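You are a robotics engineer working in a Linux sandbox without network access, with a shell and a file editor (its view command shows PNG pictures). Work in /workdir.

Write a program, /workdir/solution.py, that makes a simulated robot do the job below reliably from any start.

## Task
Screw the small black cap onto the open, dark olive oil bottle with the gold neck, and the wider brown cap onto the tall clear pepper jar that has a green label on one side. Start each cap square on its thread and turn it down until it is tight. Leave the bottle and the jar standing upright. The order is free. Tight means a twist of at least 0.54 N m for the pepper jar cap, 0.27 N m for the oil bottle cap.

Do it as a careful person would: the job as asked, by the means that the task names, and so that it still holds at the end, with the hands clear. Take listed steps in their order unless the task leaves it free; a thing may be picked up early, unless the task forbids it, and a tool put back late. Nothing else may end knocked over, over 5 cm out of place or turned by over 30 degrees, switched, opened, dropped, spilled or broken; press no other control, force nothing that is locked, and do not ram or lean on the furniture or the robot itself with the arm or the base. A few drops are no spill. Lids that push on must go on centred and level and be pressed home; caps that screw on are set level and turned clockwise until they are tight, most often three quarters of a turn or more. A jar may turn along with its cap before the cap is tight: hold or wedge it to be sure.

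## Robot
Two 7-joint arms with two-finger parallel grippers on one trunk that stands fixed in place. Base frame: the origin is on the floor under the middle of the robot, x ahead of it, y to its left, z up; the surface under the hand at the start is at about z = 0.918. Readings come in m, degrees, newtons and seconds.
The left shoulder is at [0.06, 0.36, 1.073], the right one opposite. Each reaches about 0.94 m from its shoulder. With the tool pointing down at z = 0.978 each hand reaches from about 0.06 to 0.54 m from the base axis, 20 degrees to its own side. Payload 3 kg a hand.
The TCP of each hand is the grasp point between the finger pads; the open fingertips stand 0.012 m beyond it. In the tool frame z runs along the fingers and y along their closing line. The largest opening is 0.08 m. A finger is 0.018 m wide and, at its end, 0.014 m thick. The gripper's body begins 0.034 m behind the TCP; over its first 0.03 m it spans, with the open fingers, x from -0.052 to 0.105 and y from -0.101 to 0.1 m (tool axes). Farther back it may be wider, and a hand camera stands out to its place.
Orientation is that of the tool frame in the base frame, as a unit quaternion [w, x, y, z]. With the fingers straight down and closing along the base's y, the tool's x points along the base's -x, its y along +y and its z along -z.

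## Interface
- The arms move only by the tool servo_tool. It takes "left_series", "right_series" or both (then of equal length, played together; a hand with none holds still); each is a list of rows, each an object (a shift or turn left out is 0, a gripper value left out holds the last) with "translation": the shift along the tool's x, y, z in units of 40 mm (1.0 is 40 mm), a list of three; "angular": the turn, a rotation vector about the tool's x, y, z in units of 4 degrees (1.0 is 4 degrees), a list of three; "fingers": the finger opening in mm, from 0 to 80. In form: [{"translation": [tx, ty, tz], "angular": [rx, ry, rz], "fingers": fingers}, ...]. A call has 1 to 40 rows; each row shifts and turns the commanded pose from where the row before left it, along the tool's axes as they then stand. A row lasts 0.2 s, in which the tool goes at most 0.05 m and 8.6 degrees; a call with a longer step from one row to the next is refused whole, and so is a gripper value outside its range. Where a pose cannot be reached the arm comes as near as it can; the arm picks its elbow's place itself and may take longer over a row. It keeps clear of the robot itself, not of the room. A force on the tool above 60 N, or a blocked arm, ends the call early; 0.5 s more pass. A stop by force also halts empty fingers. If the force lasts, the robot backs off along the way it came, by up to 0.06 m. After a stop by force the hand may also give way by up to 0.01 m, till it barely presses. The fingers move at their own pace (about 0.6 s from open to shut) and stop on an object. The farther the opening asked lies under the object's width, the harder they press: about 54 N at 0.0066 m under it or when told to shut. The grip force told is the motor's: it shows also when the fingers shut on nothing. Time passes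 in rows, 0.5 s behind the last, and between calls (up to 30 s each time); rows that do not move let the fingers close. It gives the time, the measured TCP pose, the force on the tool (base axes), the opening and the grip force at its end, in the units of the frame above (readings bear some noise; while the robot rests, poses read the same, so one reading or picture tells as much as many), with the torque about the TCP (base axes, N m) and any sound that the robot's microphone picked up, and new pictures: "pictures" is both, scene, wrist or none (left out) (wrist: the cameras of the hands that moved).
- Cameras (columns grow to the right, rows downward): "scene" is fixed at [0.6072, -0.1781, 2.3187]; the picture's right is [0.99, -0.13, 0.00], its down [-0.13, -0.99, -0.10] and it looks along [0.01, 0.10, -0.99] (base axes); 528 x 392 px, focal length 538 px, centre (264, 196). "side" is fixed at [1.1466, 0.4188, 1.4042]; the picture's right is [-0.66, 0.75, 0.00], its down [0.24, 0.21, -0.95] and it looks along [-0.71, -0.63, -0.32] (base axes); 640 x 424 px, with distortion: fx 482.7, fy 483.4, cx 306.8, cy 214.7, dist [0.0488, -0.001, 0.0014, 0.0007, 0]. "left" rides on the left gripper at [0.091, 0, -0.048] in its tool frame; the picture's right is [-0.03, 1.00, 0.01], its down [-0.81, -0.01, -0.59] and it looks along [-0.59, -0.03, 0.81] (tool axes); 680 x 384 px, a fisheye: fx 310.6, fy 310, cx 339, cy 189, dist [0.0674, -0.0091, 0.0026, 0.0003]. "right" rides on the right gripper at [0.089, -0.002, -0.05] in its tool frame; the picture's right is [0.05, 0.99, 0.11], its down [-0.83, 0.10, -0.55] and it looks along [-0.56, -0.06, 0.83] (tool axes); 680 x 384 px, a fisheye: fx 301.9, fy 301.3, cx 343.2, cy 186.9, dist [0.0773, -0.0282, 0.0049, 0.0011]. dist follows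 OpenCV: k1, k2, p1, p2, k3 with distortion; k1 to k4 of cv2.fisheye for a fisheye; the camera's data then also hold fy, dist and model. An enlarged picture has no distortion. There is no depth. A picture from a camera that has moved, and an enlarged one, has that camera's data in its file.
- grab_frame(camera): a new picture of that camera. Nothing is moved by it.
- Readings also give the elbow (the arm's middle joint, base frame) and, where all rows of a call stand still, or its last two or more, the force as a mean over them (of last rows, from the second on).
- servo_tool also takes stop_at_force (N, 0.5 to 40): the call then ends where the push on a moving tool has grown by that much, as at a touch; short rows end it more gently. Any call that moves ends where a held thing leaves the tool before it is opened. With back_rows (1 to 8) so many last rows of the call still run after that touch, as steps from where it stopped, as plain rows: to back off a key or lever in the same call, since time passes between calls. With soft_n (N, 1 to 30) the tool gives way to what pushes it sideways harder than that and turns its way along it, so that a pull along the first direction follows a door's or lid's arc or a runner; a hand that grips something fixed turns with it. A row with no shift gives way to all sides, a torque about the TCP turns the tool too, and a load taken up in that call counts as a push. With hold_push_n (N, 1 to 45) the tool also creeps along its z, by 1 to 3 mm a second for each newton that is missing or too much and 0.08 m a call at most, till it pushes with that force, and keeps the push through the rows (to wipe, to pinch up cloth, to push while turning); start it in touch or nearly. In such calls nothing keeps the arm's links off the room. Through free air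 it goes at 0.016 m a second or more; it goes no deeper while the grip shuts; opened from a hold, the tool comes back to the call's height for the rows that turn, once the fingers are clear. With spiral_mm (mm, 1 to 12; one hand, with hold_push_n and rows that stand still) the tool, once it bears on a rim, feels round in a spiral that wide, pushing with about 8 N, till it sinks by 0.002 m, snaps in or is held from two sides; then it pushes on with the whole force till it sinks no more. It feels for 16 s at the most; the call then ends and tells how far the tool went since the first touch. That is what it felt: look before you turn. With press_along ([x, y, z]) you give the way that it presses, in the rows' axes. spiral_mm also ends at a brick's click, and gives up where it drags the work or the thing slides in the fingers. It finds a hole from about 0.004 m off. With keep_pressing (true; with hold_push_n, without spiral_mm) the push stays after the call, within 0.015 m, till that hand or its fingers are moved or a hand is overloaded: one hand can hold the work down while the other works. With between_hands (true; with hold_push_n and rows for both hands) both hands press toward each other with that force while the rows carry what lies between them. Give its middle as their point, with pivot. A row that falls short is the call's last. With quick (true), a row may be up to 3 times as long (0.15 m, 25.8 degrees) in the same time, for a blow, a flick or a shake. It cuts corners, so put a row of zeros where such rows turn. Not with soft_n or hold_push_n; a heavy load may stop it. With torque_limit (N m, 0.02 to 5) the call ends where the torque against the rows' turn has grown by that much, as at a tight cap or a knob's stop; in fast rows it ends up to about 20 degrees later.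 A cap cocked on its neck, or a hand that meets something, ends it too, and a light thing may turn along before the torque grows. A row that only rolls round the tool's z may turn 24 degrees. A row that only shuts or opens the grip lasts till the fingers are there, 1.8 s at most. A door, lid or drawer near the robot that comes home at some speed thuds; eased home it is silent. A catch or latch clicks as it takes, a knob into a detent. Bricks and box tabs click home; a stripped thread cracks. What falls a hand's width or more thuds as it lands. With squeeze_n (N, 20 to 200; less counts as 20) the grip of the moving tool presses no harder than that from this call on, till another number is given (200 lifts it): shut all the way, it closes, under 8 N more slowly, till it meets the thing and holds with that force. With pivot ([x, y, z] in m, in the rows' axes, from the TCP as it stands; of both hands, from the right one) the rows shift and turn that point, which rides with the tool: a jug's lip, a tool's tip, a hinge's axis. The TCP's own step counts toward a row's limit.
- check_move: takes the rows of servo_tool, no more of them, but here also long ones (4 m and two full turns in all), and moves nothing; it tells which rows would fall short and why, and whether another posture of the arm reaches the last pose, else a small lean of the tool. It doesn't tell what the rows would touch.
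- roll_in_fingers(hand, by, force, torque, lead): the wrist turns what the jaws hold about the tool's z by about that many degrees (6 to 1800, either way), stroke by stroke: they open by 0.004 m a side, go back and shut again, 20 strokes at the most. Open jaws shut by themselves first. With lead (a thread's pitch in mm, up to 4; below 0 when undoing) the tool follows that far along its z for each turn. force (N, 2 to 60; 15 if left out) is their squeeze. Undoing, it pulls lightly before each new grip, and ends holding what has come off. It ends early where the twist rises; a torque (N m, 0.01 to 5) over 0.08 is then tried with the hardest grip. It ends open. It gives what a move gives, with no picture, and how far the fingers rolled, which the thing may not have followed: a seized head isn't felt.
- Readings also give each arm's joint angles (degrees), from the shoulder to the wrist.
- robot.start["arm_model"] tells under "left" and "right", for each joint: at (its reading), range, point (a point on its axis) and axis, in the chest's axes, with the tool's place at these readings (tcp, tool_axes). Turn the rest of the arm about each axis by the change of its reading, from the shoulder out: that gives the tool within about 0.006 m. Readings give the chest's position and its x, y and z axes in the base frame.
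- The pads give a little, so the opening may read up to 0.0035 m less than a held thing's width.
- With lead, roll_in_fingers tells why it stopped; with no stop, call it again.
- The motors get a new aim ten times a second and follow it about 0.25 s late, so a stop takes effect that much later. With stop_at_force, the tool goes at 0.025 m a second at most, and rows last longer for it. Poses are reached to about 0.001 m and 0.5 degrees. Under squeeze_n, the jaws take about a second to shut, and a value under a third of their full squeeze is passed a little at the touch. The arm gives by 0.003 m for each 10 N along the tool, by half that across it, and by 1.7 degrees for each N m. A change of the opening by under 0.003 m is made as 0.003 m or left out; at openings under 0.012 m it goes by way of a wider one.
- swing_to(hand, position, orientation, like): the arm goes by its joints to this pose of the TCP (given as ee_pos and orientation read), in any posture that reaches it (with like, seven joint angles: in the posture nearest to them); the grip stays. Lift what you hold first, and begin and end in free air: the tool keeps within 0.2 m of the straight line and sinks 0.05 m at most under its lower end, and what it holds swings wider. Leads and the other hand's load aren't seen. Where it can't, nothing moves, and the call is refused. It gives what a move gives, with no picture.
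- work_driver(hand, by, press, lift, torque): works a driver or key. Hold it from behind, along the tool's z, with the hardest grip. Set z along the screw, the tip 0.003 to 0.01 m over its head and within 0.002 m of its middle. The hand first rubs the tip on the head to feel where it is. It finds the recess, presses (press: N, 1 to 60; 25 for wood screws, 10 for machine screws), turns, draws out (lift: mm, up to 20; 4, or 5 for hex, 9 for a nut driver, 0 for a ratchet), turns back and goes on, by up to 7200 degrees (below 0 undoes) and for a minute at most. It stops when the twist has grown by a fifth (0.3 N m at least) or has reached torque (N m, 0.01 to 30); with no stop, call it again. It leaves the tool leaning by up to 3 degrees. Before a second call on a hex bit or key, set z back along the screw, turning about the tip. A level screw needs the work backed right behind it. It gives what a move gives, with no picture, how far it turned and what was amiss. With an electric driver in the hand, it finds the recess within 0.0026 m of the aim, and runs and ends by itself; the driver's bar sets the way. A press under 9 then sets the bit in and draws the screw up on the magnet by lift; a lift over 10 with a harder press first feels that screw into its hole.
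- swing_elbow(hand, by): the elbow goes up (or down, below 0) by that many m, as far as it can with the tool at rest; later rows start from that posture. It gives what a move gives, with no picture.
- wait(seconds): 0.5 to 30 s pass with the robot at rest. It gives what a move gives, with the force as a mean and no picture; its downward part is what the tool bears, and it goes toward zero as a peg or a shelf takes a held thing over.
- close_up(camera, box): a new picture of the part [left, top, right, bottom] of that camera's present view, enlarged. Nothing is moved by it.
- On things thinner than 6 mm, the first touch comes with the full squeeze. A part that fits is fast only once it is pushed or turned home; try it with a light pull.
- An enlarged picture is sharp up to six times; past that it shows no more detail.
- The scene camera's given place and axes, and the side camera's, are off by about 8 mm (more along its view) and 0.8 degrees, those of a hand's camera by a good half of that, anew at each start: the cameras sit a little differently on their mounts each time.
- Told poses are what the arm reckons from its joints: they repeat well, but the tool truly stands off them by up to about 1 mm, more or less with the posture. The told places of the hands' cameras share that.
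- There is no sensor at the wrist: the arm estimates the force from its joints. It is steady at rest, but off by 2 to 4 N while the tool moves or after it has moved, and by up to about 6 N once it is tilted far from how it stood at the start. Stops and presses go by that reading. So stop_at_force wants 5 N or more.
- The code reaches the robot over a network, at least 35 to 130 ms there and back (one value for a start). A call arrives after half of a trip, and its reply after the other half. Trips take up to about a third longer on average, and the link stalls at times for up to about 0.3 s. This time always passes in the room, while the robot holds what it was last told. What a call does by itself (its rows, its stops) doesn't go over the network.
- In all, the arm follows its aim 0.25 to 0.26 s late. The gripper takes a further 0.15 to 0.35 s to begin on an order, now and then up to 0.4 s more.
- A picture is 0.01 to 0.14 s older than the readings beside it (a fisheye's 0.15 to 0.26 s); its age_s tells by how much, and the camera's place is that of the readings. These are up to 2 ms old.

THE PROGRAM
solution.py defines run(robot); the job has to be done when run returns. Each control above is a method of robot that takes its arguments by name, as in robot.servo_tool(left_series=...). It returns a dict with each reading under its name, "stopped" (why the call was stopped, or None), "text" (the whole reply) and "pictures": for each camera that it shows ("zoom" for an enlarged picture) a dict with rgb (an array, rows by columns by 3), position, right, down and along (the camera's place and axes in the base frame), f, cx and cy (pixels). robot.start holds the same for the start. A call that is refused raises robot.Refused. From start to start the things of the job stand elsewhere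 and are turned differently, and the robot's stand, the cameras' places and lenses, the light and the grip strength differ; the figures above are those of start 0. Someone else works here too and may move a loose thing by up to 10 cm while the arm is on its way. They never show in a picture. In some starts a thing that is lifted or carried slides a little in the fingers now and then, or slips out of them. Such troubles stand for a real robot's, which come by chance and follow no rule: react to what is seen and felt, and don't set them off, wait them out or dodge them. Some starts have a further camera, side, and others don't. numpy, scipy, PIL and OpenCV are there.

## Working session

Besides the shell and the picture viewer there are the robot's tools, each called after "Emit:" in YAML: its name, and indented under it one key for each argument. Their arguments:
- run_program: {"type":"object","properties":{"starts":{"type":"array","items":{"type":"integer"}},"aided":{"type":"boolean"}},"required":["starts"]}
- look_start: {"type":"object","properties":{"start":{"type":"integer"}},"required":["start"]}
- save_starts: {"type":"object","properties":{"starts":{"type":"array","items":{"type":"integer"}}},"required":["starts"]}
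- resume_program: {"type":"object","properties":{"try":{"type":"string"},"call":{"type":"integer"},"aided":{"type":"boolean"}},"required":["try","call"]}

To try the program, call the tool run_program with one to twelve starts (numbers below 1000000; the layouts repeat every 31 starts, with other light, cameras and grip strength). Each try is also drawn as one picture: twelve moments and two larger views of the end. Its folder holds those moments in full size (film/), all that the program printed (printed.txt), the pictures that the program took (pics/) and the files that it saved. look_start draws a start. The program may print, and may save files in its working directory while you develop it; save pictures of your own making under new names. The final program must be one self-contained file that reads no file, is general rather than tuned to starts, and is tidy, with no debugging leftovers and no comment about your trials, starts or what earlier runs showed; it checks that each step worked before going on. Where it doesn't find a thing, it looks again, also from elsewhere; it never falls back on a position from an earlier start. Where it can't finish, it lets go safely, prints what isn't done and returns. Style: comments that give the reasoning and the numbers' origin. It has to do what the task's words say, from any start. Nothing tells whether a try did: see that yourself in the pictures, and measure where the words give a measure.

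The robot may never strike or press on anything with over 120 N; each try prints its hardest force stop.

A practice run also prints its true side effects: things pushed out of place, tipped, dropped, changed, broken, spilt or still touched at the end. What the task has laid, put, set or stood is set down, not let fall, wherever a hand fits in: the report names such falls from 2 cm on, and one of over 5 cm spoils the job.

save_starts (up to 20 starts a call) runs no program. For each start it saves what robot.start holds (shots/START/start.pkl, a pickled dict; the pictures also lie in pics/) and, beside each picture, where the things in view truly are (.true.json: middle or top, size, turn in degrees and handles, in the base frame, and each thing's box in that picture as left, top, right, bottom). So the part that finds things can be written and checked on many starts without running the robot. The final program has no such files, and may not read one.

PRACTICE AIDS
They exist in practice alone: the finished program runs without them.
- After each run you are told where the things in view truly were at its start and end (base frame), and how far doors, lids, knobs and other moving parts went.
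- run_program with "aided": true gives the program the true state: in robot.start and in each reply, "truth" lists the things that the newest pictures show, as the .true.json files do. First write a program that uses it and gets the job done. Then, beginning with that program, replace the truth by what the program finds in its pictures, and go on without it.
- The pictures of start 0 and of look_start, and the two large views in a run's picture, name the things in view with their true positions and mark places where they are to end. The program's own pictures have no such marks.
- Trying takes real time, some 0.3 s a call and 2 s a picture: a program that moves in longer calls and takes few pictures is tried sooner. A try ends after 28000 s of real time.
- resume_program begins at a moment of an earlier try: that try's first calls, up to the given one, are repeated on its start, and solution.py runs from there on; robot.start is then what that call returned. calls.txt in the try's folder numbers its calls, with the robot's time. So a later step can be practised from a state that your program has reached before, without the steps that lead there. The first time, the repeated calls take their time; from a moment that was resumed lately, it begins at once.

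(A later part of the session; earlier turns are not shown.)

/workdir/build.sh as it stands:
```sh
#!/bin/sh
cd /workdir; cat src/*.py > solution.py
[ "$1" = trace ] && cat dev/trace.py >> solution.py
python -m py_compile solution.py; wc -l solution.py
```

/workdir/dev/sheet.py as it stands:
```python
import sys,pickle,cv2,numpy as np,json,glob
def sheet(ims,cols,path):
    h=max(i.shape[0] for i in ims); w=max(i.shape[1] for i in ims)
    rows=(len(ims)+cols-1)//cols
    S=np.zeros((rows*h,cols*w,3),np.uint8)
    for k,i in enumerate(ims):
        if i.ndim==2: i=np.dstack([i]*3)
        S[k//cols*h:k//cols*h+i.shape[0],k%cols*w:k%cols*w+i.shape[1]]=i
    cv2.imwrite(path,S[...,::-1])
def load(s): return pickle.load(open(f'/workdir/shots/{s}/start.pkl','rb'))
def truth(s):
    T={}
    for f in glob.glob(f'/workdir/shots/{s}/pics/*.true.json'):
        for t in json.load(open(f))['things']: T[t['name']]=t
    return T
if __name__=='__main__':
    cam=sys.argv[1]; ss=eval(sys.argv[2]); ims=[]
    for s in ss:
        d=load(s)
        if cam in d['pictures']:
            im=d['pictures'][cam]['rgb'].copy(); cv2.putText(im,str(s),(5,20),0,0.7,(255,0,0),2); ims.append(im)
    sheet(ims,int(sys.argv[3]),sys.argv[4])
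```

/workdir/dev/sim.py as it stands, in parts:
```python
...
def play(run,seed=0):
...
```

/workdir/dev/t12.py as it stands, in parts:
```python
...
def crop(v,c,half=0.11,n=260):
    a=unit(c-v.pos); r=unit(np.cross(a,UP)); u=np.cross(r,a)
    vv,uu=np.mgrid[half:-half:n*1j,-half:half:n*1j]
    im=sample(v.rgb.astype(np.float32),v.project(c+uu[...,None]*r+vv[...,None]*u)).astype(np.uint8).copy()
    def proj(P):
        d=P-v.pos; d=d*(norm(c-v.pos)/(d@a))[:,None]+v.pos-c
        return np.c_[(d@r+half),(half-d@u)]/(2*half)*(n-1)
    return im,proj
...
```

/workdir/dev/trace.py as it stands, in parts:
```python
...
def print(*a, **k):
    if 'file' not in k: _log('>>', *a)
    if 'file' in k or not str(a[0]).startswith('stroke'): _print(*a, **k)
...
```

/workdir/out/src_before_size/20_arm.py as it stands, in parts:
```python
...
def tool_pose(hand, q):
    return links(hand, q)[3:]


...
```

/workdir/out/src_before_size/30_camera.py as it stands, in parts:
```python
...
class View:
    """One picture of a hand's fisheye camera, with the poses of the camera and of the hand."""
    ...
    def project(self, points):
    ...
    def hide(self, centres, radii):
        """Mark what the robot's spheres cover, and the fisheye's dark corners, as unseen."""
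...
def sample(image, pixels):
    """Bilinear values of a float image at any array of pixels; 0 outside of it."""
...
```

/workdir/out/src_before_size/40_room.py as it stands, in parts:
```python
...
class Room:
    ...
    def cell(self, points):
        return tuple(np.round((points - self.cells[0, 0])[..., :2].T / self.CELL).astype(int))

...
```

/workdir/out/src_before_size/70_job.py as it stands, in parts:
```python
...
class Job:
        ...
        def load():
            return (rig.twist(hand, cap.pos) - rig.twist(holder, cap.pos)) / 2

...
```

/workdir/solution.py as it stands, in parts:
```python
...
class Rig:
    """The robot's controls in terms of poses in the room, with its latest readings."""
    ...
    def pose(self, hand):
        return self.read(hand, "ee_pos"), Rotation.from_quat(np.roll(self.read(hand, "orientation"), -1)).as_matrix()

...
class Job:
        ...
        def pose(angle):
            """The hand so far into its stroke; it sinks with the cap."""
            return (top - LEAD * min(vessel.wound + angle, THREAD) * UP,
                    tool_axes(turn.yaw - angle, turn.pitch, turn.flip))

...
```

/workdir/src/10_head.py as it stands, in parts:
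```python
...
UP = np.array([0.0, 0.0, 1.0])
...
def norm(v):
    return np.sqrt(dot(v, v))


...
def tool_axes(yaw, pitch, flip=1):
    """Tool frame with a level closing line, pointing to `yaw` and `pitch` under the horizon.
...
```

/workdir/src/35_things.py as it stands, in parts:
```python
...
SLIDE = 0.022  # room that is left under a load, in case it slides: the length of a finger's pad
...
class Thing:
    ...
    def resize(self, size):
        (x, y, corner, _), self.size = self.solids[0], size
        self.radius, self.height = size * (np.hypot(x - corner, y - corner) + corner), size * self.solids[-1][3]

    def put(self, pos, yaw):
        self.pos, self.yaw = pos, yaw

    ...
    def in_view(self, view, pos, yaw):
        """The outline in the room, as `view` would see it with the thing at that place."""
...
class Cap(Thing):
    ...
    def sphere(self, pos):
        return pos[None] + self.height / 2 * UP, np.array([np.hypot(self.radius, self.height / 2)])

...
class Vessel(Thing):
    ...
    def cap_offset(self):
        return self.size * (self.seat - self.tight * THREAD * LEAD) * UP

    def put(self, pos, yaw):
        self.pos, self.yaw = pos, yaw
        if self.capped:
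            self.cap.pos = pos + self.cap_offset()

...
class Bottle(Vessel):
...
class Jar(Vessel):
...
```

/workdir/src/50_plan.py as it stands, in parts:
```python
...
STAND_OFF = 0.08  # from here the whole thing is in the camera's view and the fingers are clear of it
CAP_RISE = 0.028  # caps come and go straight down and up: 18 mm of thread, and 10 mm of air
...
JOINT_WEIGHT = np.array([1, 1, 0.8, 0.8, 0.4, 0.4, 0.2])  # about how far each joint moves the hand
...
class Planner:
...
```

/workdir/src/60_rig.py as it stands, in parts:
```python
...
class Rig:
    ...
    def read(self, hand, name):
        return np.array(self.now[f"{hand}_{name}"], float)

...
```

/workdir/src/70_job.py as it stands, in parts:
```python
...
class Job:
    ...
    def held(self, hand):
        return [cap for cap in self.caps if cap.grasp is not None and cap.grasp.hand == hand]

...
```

View /tmp/m.png

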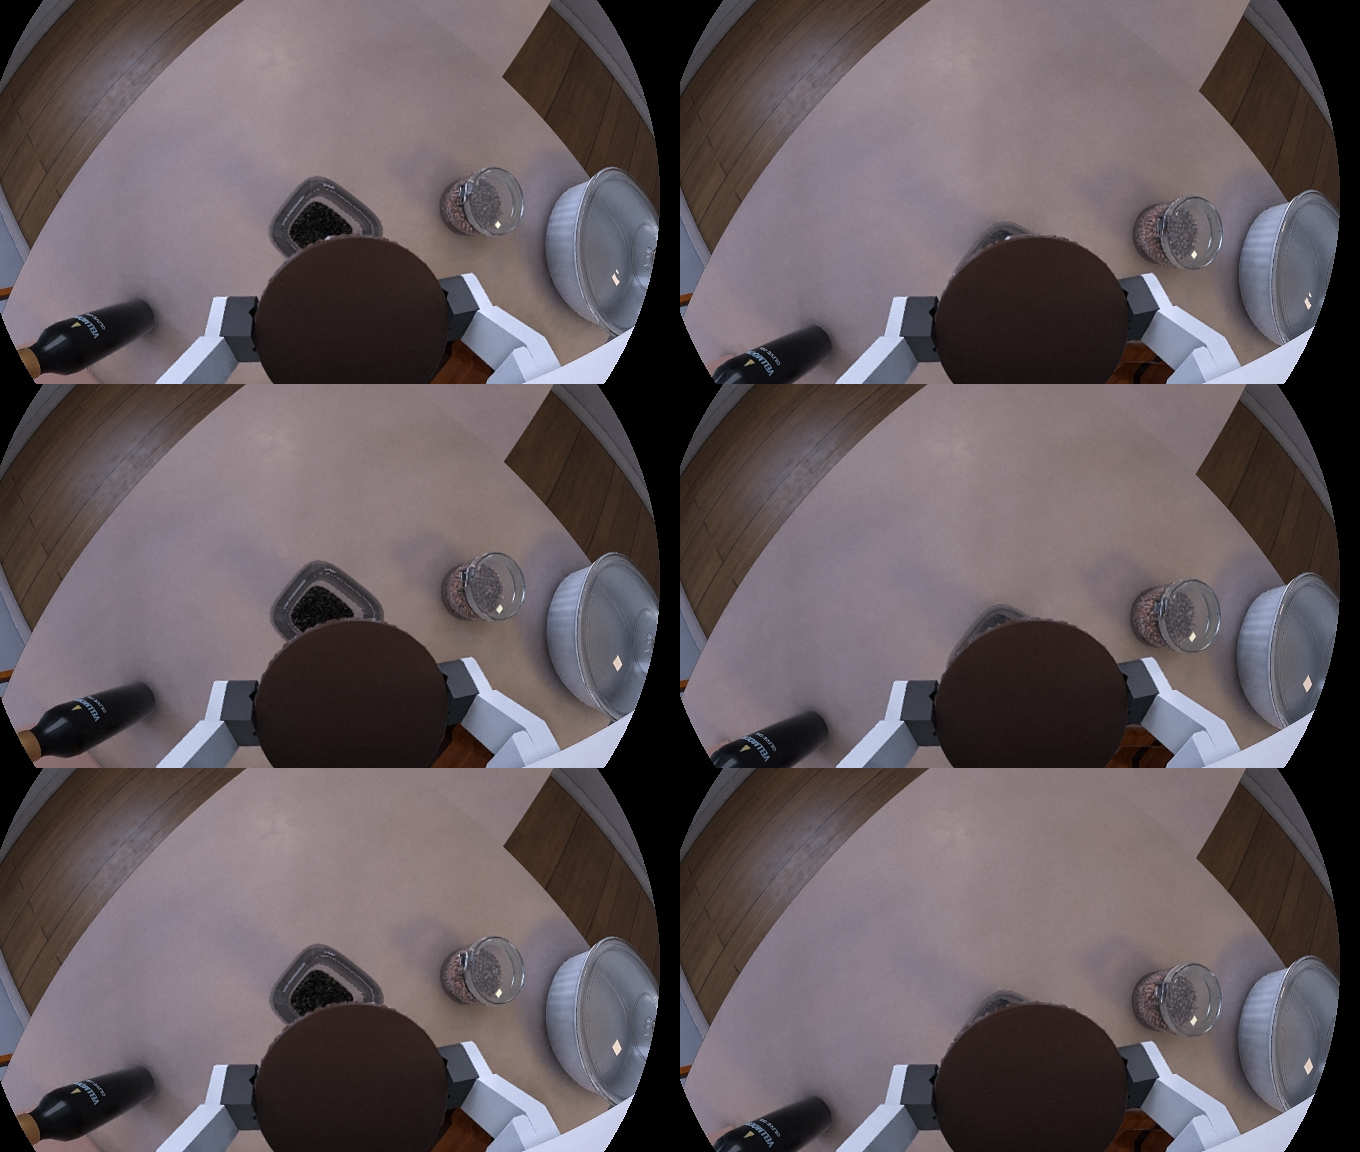

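```bash
cd /workdir && python3 - <<'EOF'
from PIL import Image
R='/workdir/runs/063_start8385/pics/'
n=['036','047','050','058','068','071','079','088','183','187','195','199']
im=Image.new('RGB',(4*440,3*440))
for i,k in enumerate(n): im.paste(Image.open(R+k+'_left.png').crop((230,164,450,384)).resize((440,440),Image.BICUBIC),(440*(i%4),440*(i//4)))
im.save('/tmp/m.png')
EOF
awk 'NR>=20 && NR<=62{printf "%s:%s:%s ", $1,$2, substr($4,1,5)}' runs/063_start8385/calls.txt; cat runs/063_start8385/pics/050_left.json runs/063_start8385/pics/187_left.json
```

```text
20:77.6:swing 21:79.1:swing 22:80.7:swing 23:81.8:wait 24:81.8:grab_ 25:83.2:servo 26:84.3:wait 27:84.3:grab_ 28:86.3:servo 29:88.0:servo 30:90.2:servo 31:91.9:swing 32:93.3:swing 33:94.4:swing 34:95.4:swing 35:96.5:wait 36:96.6:grab_ 37:97.9:servo 38:98.9:wait 39:99.0:grab_ 40:101.4:servo 41:102.1:servo 42:103.1:servo 43:104.3:servo 44:105.0:servo 45:106.1:wait 46:106.2:grab_ 47:108.2:servo 48:109.4:servo 49:110.3:servo 50:111.7:servo 51:112.9:servo 52:113.7:servo 53:114.8:wait 54:114.8:grab_ 55:115.8:servo 56:116.9:wait 57:117.0:grab_ 58:119.3:servo 59:120.2:servo 60:121.2:servo 61:122.4:servo 62:123.1:servo {"position": [0.4496, 0.1024, 1.2382], "right": [0.9686, 0.2407, 0.0616], "down": [0.1192, -0.6679, 0.7346], "along": [0.218, -0.7042, -0.6757], "f": 287.6, "cx": 336.6, "cy": 188.9, "fy": 287.1, "dist": [0.0767, -0.0171, 0.0059, 0.0012], "model": "fisheye", "age_s": 0.209}{"position": [0.407, 0.0718, 1.2559], "right": [0.7242, 0.6871, 0.059], "down": [0.5225, -0.6024, 0.6034], "along": [0.4502, -0.4062, -0.7953], "f": 287.6, "cx": 336.6, "cy": 188.9, "fy": 287.1, "dist": [0.0767, -0.0171, 0.0059, 0.0012], "model": "fisheye", "age_s": 0.196}
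```

View /tmp/m.png

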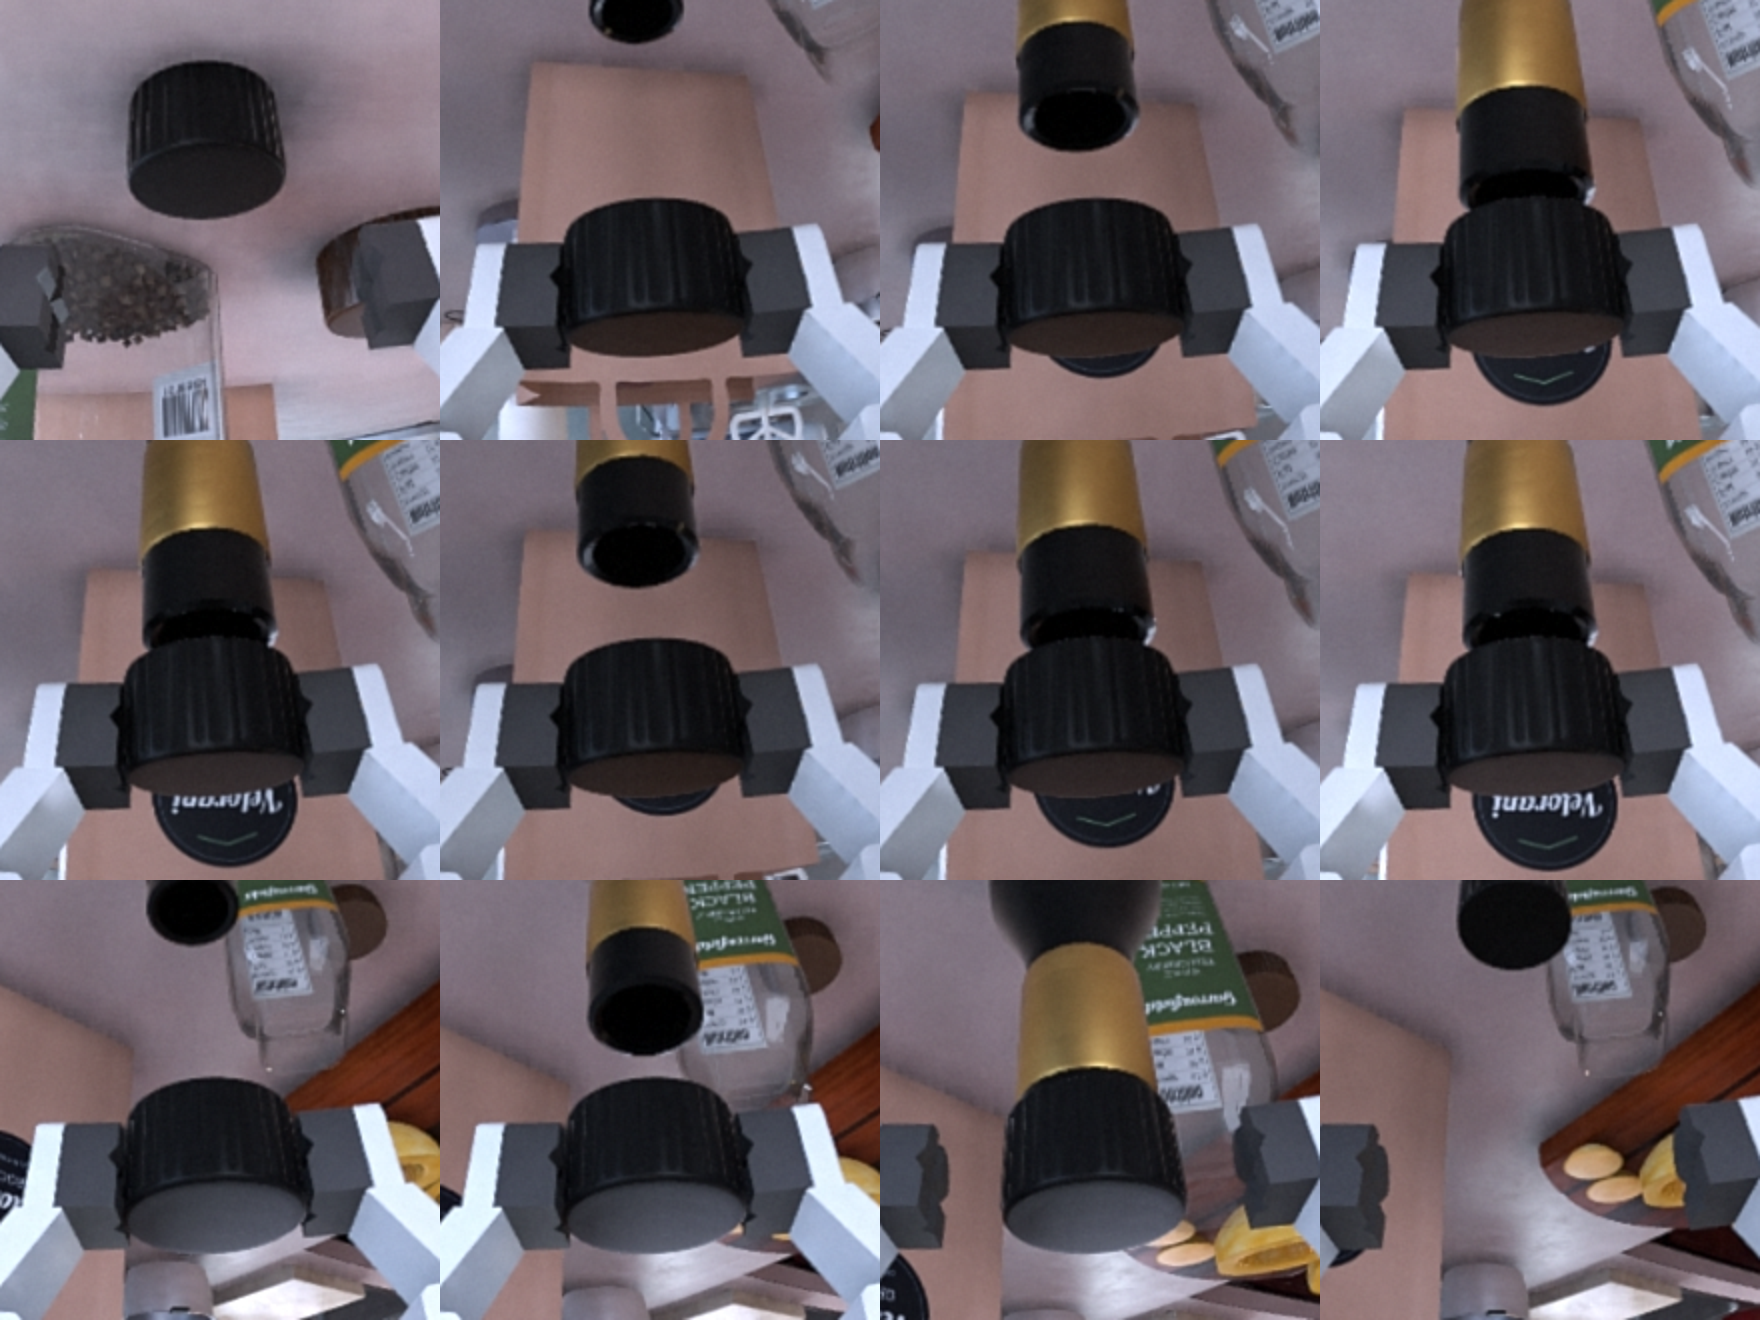

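```bash
cd /workdir && cat > dev/p_x.py <<'EOF'


def run(robot):
    np.set_printoptions(precision=4, suppress=True)
    rig = Rig(robot); print(*rig.pose('left'), rig.now['left_ft_force'], rig.now['stopped'], rig.now['left_finger_gap'])
    for cam in ('left', 'side'):
        for t in robot.grab_frame(camera=cam)['truth']:
            if 'oil' in t['name']: print(t)
EOF
cat src/*.py dev/p_x.py > solution.py
```

```text
(no output)
```

Emit:
resume_program:
  try: "063_start8385"
  call: 43
  aided: true

```text
start 8385: the program ran to its end; ended at 104 s after 2 calls; force stops 0; side effects: oil bottle/cap is still touched; picture: runs/067_start8385/film.png
truly, at the start (base frame, m): olive oil bottle middle [0.47, 0.003, 1.043], turned 20.0 degrees; pepper jar middle [0.581, -0.041, 1.02], turned -132.0 degrees; vinegar bottle cap middle [0.548, -0.354, 1.182], turned -160.0 degrees; salt jar clasp middle [0.653, 0.295, 1.008], turned to 0.0 degrees (shut 0.0, open 100.0); paper bag middle [0.56, -0.348, 1.054]; salt jar lid middle [0.693, 0.281, 1.002], turned to -0.0 degrees (shut 0.0, open 125.0); vinegar bottle middle [0.548, -0.353, 1.056], turned -160.0 degrees; salt jar middle [0.693, 0.281, 0.958], turned -109.0 degrees
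truly, at the end (base frame, m): olive oil bottle middle [0.47, 0.003, 1.043], turned 20.0 degrees; pepper jar middle [0.581, -0.041, 1.02], turned -132.0 degrees; oil bottle cap middle [0.471, 0.001, 1.174], turned -22.0 degrees; vinegar bottle cap middle [0.548, -0.354, 1.182], turned -160.0 degrees; pepper jar cap middle [0.686, -0.042, 0.934], turned -144.0 degrees; paper bag middle [0.56, -0.348, 1.054]; salt jar clasp middle [0.653, 0.295, 1.008], turned to 0.0 degrees (shut 0.0, open 100.0); vinegar bottle middle [0.548, -0.353, 1.056], turned -160.0 degrees; salt jar lid middle [0.693, 0.281, 1.002], turned to -0.0 degrees (shut 0.0, open 125.0); paper towel roll middle [0.491, -0.644, 1.099], turned -79.0 degrees; salt jar middle [0.693, 0.281, 0.958], turned -109.0 degrees
truly, parts that move: salt jar clasp turns from 0 (shut) to 100 (open) degrees: 0 at the start, 0 to 0 on the way, 0 at the end; salt jar lid turns from 0 (shut) to 125 (open) degrees: -0 at the start, -0 to -0 on the way, -0 at the end
[0.4705 0.0028 1.1806] [[-0.255   0.9658  0.0464]
 [ 0.951   0.2592 -0.1687]
 [-0.175   0.0011 -0.9846]] [0.3, 1.4, -0.1] stopped in row 3 (left hand): the force on the tool changed by as much as was asked; the commanded pose now lies on the row's line, as far along as the tool got 0.0298
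{'name': 'olive oil bottle', 'centre': [0.47, 0.003, 1.043], 'size': [0.052, 0.052, 0.243], 'yaw': 20.0, 'tilt': 0, 'foot_top_z': [0.922, 1.165]}
{'name': 'oil bottle cap', 'centre': [0.471, 0.001, 1.174], 'size': [0.031, 0.03, 0.019], 'yaw': -22.0, 'tilt': 0, 'foot_top_z': [1.165, 1.184]}
{'name': 'olive oil bottle', 'centre': [0.47, 0.003, 1.043], 'size': [0.052, 0.052, 0.243], 'yaw': 20.0, 'tilt': 0, 'foot_top_z': [0.922, 1.165]}
{'name': 'oil bottle cap', 'centre': [0.471, 0.001, 1.174], 'size': [0.031, 0.03, 0.019], 'yaw': -22.0, 'tilt': 0, 'foot_top_z': [1.165, 1.184]}
```

```bash
cd /workdir && ./build.sh && cp -r src /tmp/src_v2 && cp solution.py out/final_v2.py && cat dev/sim.py dev/p_free.py | cut -c1-260; ls out/rooms | wc -l
```

```text
1755 solution.py
# offline: play the planner's decisions on saved rooms
exec(open('/workdir/dev/lib.py').read())
class Sim(Job):
    def __init__(s,P,T):
        s.planner=P; s.vessels=T[:2]; s.caps=T[2:]; s.away=[]; s.log=[]; s.q={h:REST for h in HANDS}
    def go(s,h,q,gap=.08):
        h=str(h)
        if abs(s.q[h]-q).max()>1: s.planner.route(h,s.q[h],q,gap,body(OTHER[h],s.q[OTHER[h]]),s.held(h))
        s.q[h]=q
    def carry(s,v,g,way,lift):
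        s.go(OTHER[g.hand],REST); s.go(g.hand,g.entry)
        if v not in s.away: s.away.append(v)
        poses=carried(g,way,lift); e,T=poses[-1][0]-lift*UP,poses[-1][1]
        p,c=s.planner.trace(str(g.hand),g.entry[None],[(v.pos+g.offset+k*g.away,g.tool) for k in (.5,0)]+poses+[(e-k*T[:,2],T) for k in (0,.03,.08)],.08,v.parts())
        if c.max()==np.inf: print('why: n',p.shape[1],'first',np.isinf(c[0]).argmax(),'leeway',s.planner.leeway(str(g.hand),p[0],.08,v.parts()).round(2),'slack',slack(p[0]).round(),'jump',abs(np.diff(p[0],axis=0)).max(1).round())
        s.q[str(g.hand)]=p[0,-1]; v.put(way[-1]+np.r_[rng.normal(0,.0015,2),0],v.yaw+g.turn+rng.normal(0,.5)); s.log.append('%s>(%.2f %.2f) l%.0f c%.1f'%(v.name[0],*way[-1][:2],lift*100,c.max())+'H'*int(v.at_home()))
    def pick_up(s,v):
        c,(pick,_)=s.planner.capping(v); s.go(OTHER[pick.hand],REST); s.go(pick.hand,pick.entry,v.cap.opening); v.cap.grasp=pick; s.log.append('cap%s %.1f'%(v.name[0],c))
    def seat(s,v):
        with v.imagined(v.pos,v.yaw,True): c,g=s.planner.placing([v.cap,v])
        s.go(g.hand,g.entry,2*v.cap.radius); v.cap.grasp=None; v.capped=True; v.put(v.pos+np.r_[rng.normal(0,.001,2),0],v.yaw)
    def tighten(s,v):
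        c,(hold,turn)=s.planner.tightening(v); s.go(turn.hand,REST); s.go(hold.hand,hold.entry); s.q[str(hold.hand)]=hold.q; s.go(turn.hand,turn.entry,v.cap.opening); s.q[str(hold.hand)]=hold.entry
        v.tight=True; v.put(v.pos,v.yaw); s.log.append('tight%s %.1f'%(v.name[0],c)); s.go(turn.hand,REST)
def play(run,seed=0):
    global rng
    rng=np.random.default_rng(seed); P,T=room_of(run); t0=time.time(); note=''
    if seed:
        t=T[rng.integers(4)]
        for _ in range(100):
            p=t.pos+heading(rng.uniform(0,360))*rng.uniform(.04,.1)
            if P.room.distance(p[None]+.01*UP,[t])[0]>t.radius+.015 and P.room.bare[P.room.cell(p)]>t.radius: t.put(p,t.yaw); t.home=p,t.yaw; note='%s@(%.2f %.2f)'%(t.name,*p[:2]); break
    J=Sim(P,T)
    try:
        for _ in range(20):
            if not J.step(): break
        for h in sorted(HANDS,key=lambda h:-tool_pose(h,J.q[h])[0][2]): J.go(h,REST)
    except Trouble as e: J.log.append('!! %s'%e)
    print(run,seed,note,'%.0fs'%(time.time()-t0),'FAIL' if J.left_to_do() else '','; '.join(J.log),flush=True); return J
if __name__=='__main__':
    for run in sorted(r.split('/')[-1][:-4] for a in sys.argv[2:] for r in glob.glob(f'/workdir/out/rooms/{a}.pkl')):
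        if 1:
            for seed in eval(sys.argv[1]): play(run,seed)

import zlib, base64
_H = np.frombuffer(zlib.decompress(base64.b64decode("eJztXFlsXFcZ/g+gNoWkadPxvo2X8Yxn7PF4PPF4i7c4tmOnceolsR3XWeo4TpzYSeqkbWhSmpQiXvpCQeKFBx4qAQ9FvIEoUiWoaEuReEC00DeEEAge4AFQCyrf/987+/U6nsWZ8x3dmbvNvXf+7/zbOeceIg0NDQ0NDQ0NDQ0NDQ0NDQ0NDQ0NDQ0NDQ0NDQ0NDQ0NDQ0NDQ0
_fit = Thing.fit
def _fit2(self, views, pos, yaw, z):
    r = _fit(self, views, pos, yaw, z); print('  fit', self.name, r[0].round(4), '%.2f' % r[2]); return r
Thing.fit = _fit2
def run(robot):
    rig, hand, show = setup(robot)
    job = Job(robot); job.rig = rig; array = np.array
    rig.mounts = {'left': array([ 0.0004,  0.0051, -0.0117,  0.0008,  0.0003,  0.0013]), 'right': array([-0.0002, -0.0003, -0.0049, -0.0089,  0.0018, -0.0091])}
    b, j = job.vessels; b.capped = j.capped = b.tight = True
    b.put(array([.587, -.134, .92]), 0.); j.put(array([.672, -.027, .92]), 13.); j.home = j.pos, j.yaw; b.home = b.pos, b.yaw
    r = Room.__new__(Room); r.counter, r.things, r.heights = .92, [b, j, b.cap, j.cap], _H; r.cells = Room.CELLS + .92 * UP
    r.gaps = ndimage.distance_transform_edt((np.arange(62) * .01 > _H[..., None] + .005) | (_H == 0)[..., None], .01)
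    job.planner = Planner(r)
    job.engaged = {'right': (Options(rise=CAP_RISE), .08), 'left': (Options(rise=0.), .08)}
    if ALONE:
        job.leave('left'); job.go('left', REST); show('alone')
    rig.fingers(hand, .0664); rig.fingers(hand, .08); show('open')
    job.get_free(hand, j); show('freed')
    for engaged in list(job.engaged): job.leave(engaged)
    job.look(hand, j.cap)
    j.wound = 200.
    job.tighten(j); job.withdraw()
54
```

```bash
cd /workdir && ls out/rooms | tr '\n' ' '; cat > dev/t50.py <<'EOF'
# share of the brown cap's path that is not over bare counter
exec(open('/workdir/dev/sim.py').read().split("if __name__")[0])
_route=Planner.route
def route(self,hand,start,goal,gap,other,held):
    r=_route(self,hand,start,goal,gap,other,held)
    if held and held[0].name[1]=='r':
        q=np.vstack([np.linspace(a,b,2+int(norm((b-a)*JOINT_WEIGHT))) for a,b in zip(r,r[1:])]); p,T=tool_pose(hand,q)
        bare=self.room.bare[self.room.cell(p)]; tilt=np.degrees(np.arccos(np.clip((T@(T[0].T@UP))[:,2],-1,1)))
        print('   n',len(q),'len %.2f'%norm(np.diff(p,axis=0)).sum(),'not bare %.2f'%(bare<.02).mean(),'zmax %.2f'%(p[:,2].max()-self.room.counter),'tilt %.0f'%tilt.max(),end=' | ')
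    return r
Planner.route=route
_p=print
for run in sorted(r.split('/')[-1][:-4] for a in sys.argv[1:] for r in glob.glob(f'/workdir/out/rooms/{a}.pkl')): play(run)
EOF
export OMP_NUM_THREADS=1 OPENBLAS_NUM_THREADS=1; (timeout 550 python3 dev/t50.py '025*.0' '030*.0' | cut -c1-90 > /tmp/a.txt &  timeout 550 python3 dev/t50.py '03[124]*.0' | cut -c1-90 > /tmp/b.txt; wait); cat /tmp/a.txt /tmp/b.txt
```

```text
024_start0.0.pkl 024_start0.1.pkl 024_start2.0.pkl 024_start2.1.pkl 024_start6.0.pkl 024_start6.1.pkl 024_start9.0.pkl 024_start9.1.pkl 025_start1.0.pkl 025_start10.0.pkl 025_start10.1.pkl 025_start12.0.pkl 025_start12.1.pkl 025_start13.0.pkl 025_start15.0.pkl 025_start15.1.pkl 025_start3.0.pkl 025_start3.1.pkl 025_start4.0.pkl 025_start4.1.pkl 025_start5.0.pkl 025_start5.1.pkl 025_start7.0.pkl 025_start7.1.pkl 025_start8.0.pkl 025_start9.0.pkl 025_start9.1.pkl 030_start11.0.pkl 030_start14.0.pkl 030_start14.1.pkl 030_start16.0.pkl 030_start16.1.pkl 030_start18.0.pkl 030_start18.1.pkl 030_start20.0.pkl 030_start20.1.pkl 030_start22.0.pkl 030_start25.0.pkl 030_start3.0.pkl 031_start14.0.pkl 031_start17.0.pkl 031_start19.0.pkl 031_start20.0.pkl 031_start21.0.pkl 031_start23.0.pkl 031_start24.0.pkl 031_start26.0.pkl 032_start10.0.pkl 032_start27.0.pkl 032_start29.0.pkl 032_start30.0.pkl 032_start4.0.pkl 032_start7.0.pkl 032_start8.0.pkl    n 33 len 0.32 not bare 1.00 zmax 0.30 tilt 7 | 025_start1.0 0  8s  capo 0.6; tighto 1.3
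   n 148 len 0.58 not bare 0.10 zmax 0.27 tilt 43 | 025_start10.0 0  130s  o>(0.65 0.09) l
   n 45 len 0.31 not bare 0.73 zmax 0.28 tilt 11 | 025_start12.0 0  5s  capp 0.7; tightp 6
   n 36 len 0.32 not bare 0.42 zmax 0.29 tilt 2 | 025_start13.0 0  6s  capo 2.9; tighto 1.
   n 56 len 0.38 not bare 0.82 zmax 0.36 tilt 18 | 025_start15.0 0  6s  capo 1.7; tighto 1
   n 60 len 0.31 not bare 0.52 zmax 0.28 tilt 13 | 025_start3.0 0  11s  capo 0.8; tighto 2
   n 36 len 0.28 not bare 0.64 zmax 0.29 tilt 4 | 025_start4.0 0  70s  p>(0.74 0.04) l3 c0
   n 42 len 0.27 not bare 0.81 zmax 0.28 tilt 10 | 025_start5.0 0  6s  capo 0.7; tighto 1.
why: n 15 first 3 leeway [2.4  2.22 2.4  2.14 1.9  1.83 1.9  2.08 2.14 1.9  1.76 1.73 1.61
   n 85 len 0.43 not bare 0.67 zmax 0.28 tilt 16 | 025_start7.0 0  103s  o>(0.68 0.25) l3 
   n 49 len 0.37 not bare 0.27 zmax 0.27 tilt 1 | 025_start8.0 0  54s  o>(0.63 -0.03) l3 c
   n 72 len 0.30 not bare 0.75 zmax 0.27 tilt 7 | 031_start14.0 0  80s  o>(0.69 0.13) l3 c
   n 85 len 0.39 not bare 0.11 zmax 0.27 tilt 13 | 031_start17.0 0  13s  capo 3.5; tighto 
   n 181 len 0.84 not bare 0.19 zmax 0.49 tilt 32 | 031_start19.0 0  60s  capo 2.0; tighto
   n 116 len 0.46 not bare 0.31 zmax 0.28 tilt 15 | why: n 19 first 15 leeway [2.01 2.58 2
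031_start20.0 0  71s  capo 0.6; tighto 1.1; p>(0.45 0.18) l5 c3.8; capp 2.0; tightp 2.2; p
   n 43 len 0.28 not bare 0.51 zmax 0.28 tilt 5 | 031_start21.0 0  69s  o>(0.77 0.07) l3 c
   n 30 len 0.36 not bare 0.67 zmax 0.30 tilt 11 | 031_start23.0 0  33s  capo 0.7; tighto 
   n 119 len 0.34 not bare 0.20 zmax 0.27 tilt 18 | 031_start24.0 0  9s  capo 0.7; tighto 
   n 67 len 0.26 not bare 0.49 zmax 0.27 tilt 5 | 031_start26.0 0  11s  capo 1.0; tighto 3
   n 110 len 0.45 not bare 0.22 zmax 0.29 tilt 21 | 032_start10.0 0  33s  o>(0.65 0.09) l3
   n 128 len 0.52 not bare 0.16 zmax 0.27 tilt 18 | 032_start27.0 0  15s  capo 1.4; tighto
   n 140 len 1.08 not bare 0.37 zmax 0.46 tilt 25 | 032_start29.0 0  9s  capo 1.0; tighto 
   n 58 len 0.33 not bare 0.95 zmax 0.30 tilt 8 | 032_start30.0 0  6s  capo 0.7; tighto 1.
   n 43 len 0.28 not bare 0.56 zmax 0.27 tilt 3 | 032_start4.0 0  120s  o>(0.72 0.09) l3 c
```

```bash
cd /workdir && export OMP_NUM_THREADS=1 OPENBLAS_NUM_THREADS=1; cat > dev/t51.py <<'EOF'
exec(open('/workdir/dev/lib.py').read())
from PIL import Image
P=json.load(open('start0/pics/000_left.json')); P['rgb']=np.array(Image.open('start0/pics/000_left.png').convert('RGB'))
t0,T0=np.array([0.5167,0.1591,1.3006]),tool_axes(0,90,1)
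for V in (Bottle(),Jar()):
  V.put(np.array([.6,0,.9]),20.); cap=V.cap
  for flip in (1,-1):
    out=[]
    for pitch in (90,80,70,60,50):
        tool=tool_axes(0,pitch,flip); off=abs(tool[2])@(.009,0,.012)+.0025
        for tcp in (V.pos+V.cap_offset()+(off+CAP_RISE)*UP-(STAND_OFF-CAP_RISE)*tool[:,2], V.pos+(V.height+off+SLIDE+.005)*UP):
            v=View(P,'left',(tcp,tool)); v.pos=tcp+tool@((v.pos-t0)@T0); v.axes=tool@T0.T@v.axes
            v.hide(*cap.sphere(tcp-off*UP)); s=sample(v.soft,v.project(V.in_view(v,V.pos,V.yaw)[0]))[:,3]
            out.append('%.2f(%d)'%(s.mean(),s.sum()))
        out.append('|')
    print(V.name,flip,*out)
EOF
python3 dev/t51.py; python3 - <<'EOF'
import glob,re
n=m=0
for f in sorted(glob.glob('/workdir/runs/0[3-6]*/log.txt')):
    L=[l for l in open(f) if ' #' in l]
    for a,b in zip(L,L[1:]):
        if "'stop_at_force': 6.5" in a and "6.5}" not in b:
            n+=1
            if 'stopped' not in a: m+=1; print(f,a[:150])
print(n,m)
EOF
```

```text
oil bottle 1 1.00(79) 1.00(79) | 1.00(79) 1.00(79) | 0.88(69) 0.89(70) | 0.81(63) 0.81(64) | 0.78(61) 0.78(62) |
oil bottle -1 1.00(79) 1.00(79) | 1.00(73) 0.95(73) | 1.00(62) 0.91(67) | 1.00(22) 0.84(52) | 1.00(36) 0.00(0) |
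pepper jar 1 1.00(80) 0.91(73) | 1.00(81) 1.00(80) | 0.91(74) 0.91(73) | 0.69(55) 0.47(29) | 0.34(22) 0.28(17) |
pepper jar -1 1.00(52) 0.87(45) | 1.00(48) 0.79(41) | 0.88(44) 0.74(40) | 0.82(42) 0.53(26) | 0.66(36) 0.19(9) |
/workdir/runs/030_start11/log.txt  222   #49 t107 servo l 5 {'stop_at_force': 6.5} [ 0.5852 -0.1347  1.1663] yaw 60.1 F [1.1, -0.5, 6.1] Tz -0.15 oF [0.6, 1.1, -1.0] oTz 0.05 gap 0.030
/workdir/runs/030_start11/log.txt  595   #136 t233 servo l 10 {'stop_at_force': 6.5} [ 0.6718 -0.0293  1.1149] yaw 29.9 F [-1.4, -1.9, 4.9] Tz 0.0 oF [1.1, -0.9, 0.1] oTz 0.09 gap 0.06
/workdir/runs/030_start18/log.txt  975   #269 t636 servo l 5 {'stop_at_force': 6.5} [ 0.739  -0.1311  1.1651] yaw -120.2 F [-3.7, -0.7, 6.5] Tz 0.11 oF [0.0, -1.7, -1.0] oTz 0.04 gap 0
/workdir/runs/030_start25/log.txt  564   #145 t302 servo l 10 {'stop_at_force': 6.5} [0.702  0.041  1.0987] yaw 44.8 F [0.9, -1.3, 5.2] Tz -0.07 oF [0.2, 0.8, 2.8] oTz -0.01 gap 0.0617
/workdir/runs/031_start17/log.txt  239   #41 t106 servo l 8 {'stop_at_force': 6.5} [ 0.7256 -0.16    1.1591] yaw -135.0 F [1.9, -2.0, 7.0] Tz 0.12 oF [0.3, -1.3, 0.5] oTz -0.05 gap 0.0
/workdir/runs/031_start21/log.txt  304   #65 t144 servo r 8 {'stop_at_force': 6.5} [0.7707 0.0675 1.1652] yaw -60.0 F [-0.6, -0.6, 4.4] Tz 0.02 oF [1.9, -0.2, 1.1] oTz -0.21 gap 0.0297
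/workdir/runs/032_start4/log.txt  368   #74 t159 servo r 8 {'stop_at_force': 6.5} [0.7194 0.0902 1.1738] yaw -45.3 F [0.9, -0.5, 6.3] Tz 0.08 oF [-0.2, -1.4, -0.4] oTz -0.02 gap 0.029
/workdir/runs/032_start4/log.txt  799   #194 t414 servo l 10 {'stop_at_force': 6.5} [0.7463 0.03   1.1182] yaw 60.3 F [0.8, -1.0, 5.5] Tz 0.01 oF [-0.3, 2.4, -1.3] oTz -0.14 gap 0.061
/workdir/runs/032_start8/log.txt  786   #220 t400 servo l 10 {'stop_at_force': 6.5} [0.7289 0.0936 1.1028] yaw 45.1 F [-1.2, -0.8, 5.2] Tz 0.25 oF [-1.3, -0.6, 0.5] oTz -0.05 gap 0.06
/workdir/runs/034_start42/log.txt  201   #40 t104 servo l 5 {'stop_at_force': 6.5} [ 0.5841 -0.1344  1.1687] yaw 44.9 F [0.4, 1.4, 2.7] Tz 0.05 oF [-1.3, -0.6, 0.0] oTz 0.11 gap 0.0298
/workdir/runs/034_start42/log.txt  551   #129 t237 servo l 8 {'stop_at_force': 6.5} [ 0.6712 -0.0276  1.1177] yaw 29.9 F [-1.3, 1.5, 4.8] Tz -0.07 oF [-0.8, -1.6, 1.5] oTz 0.14 gap 0.0
75 11
```

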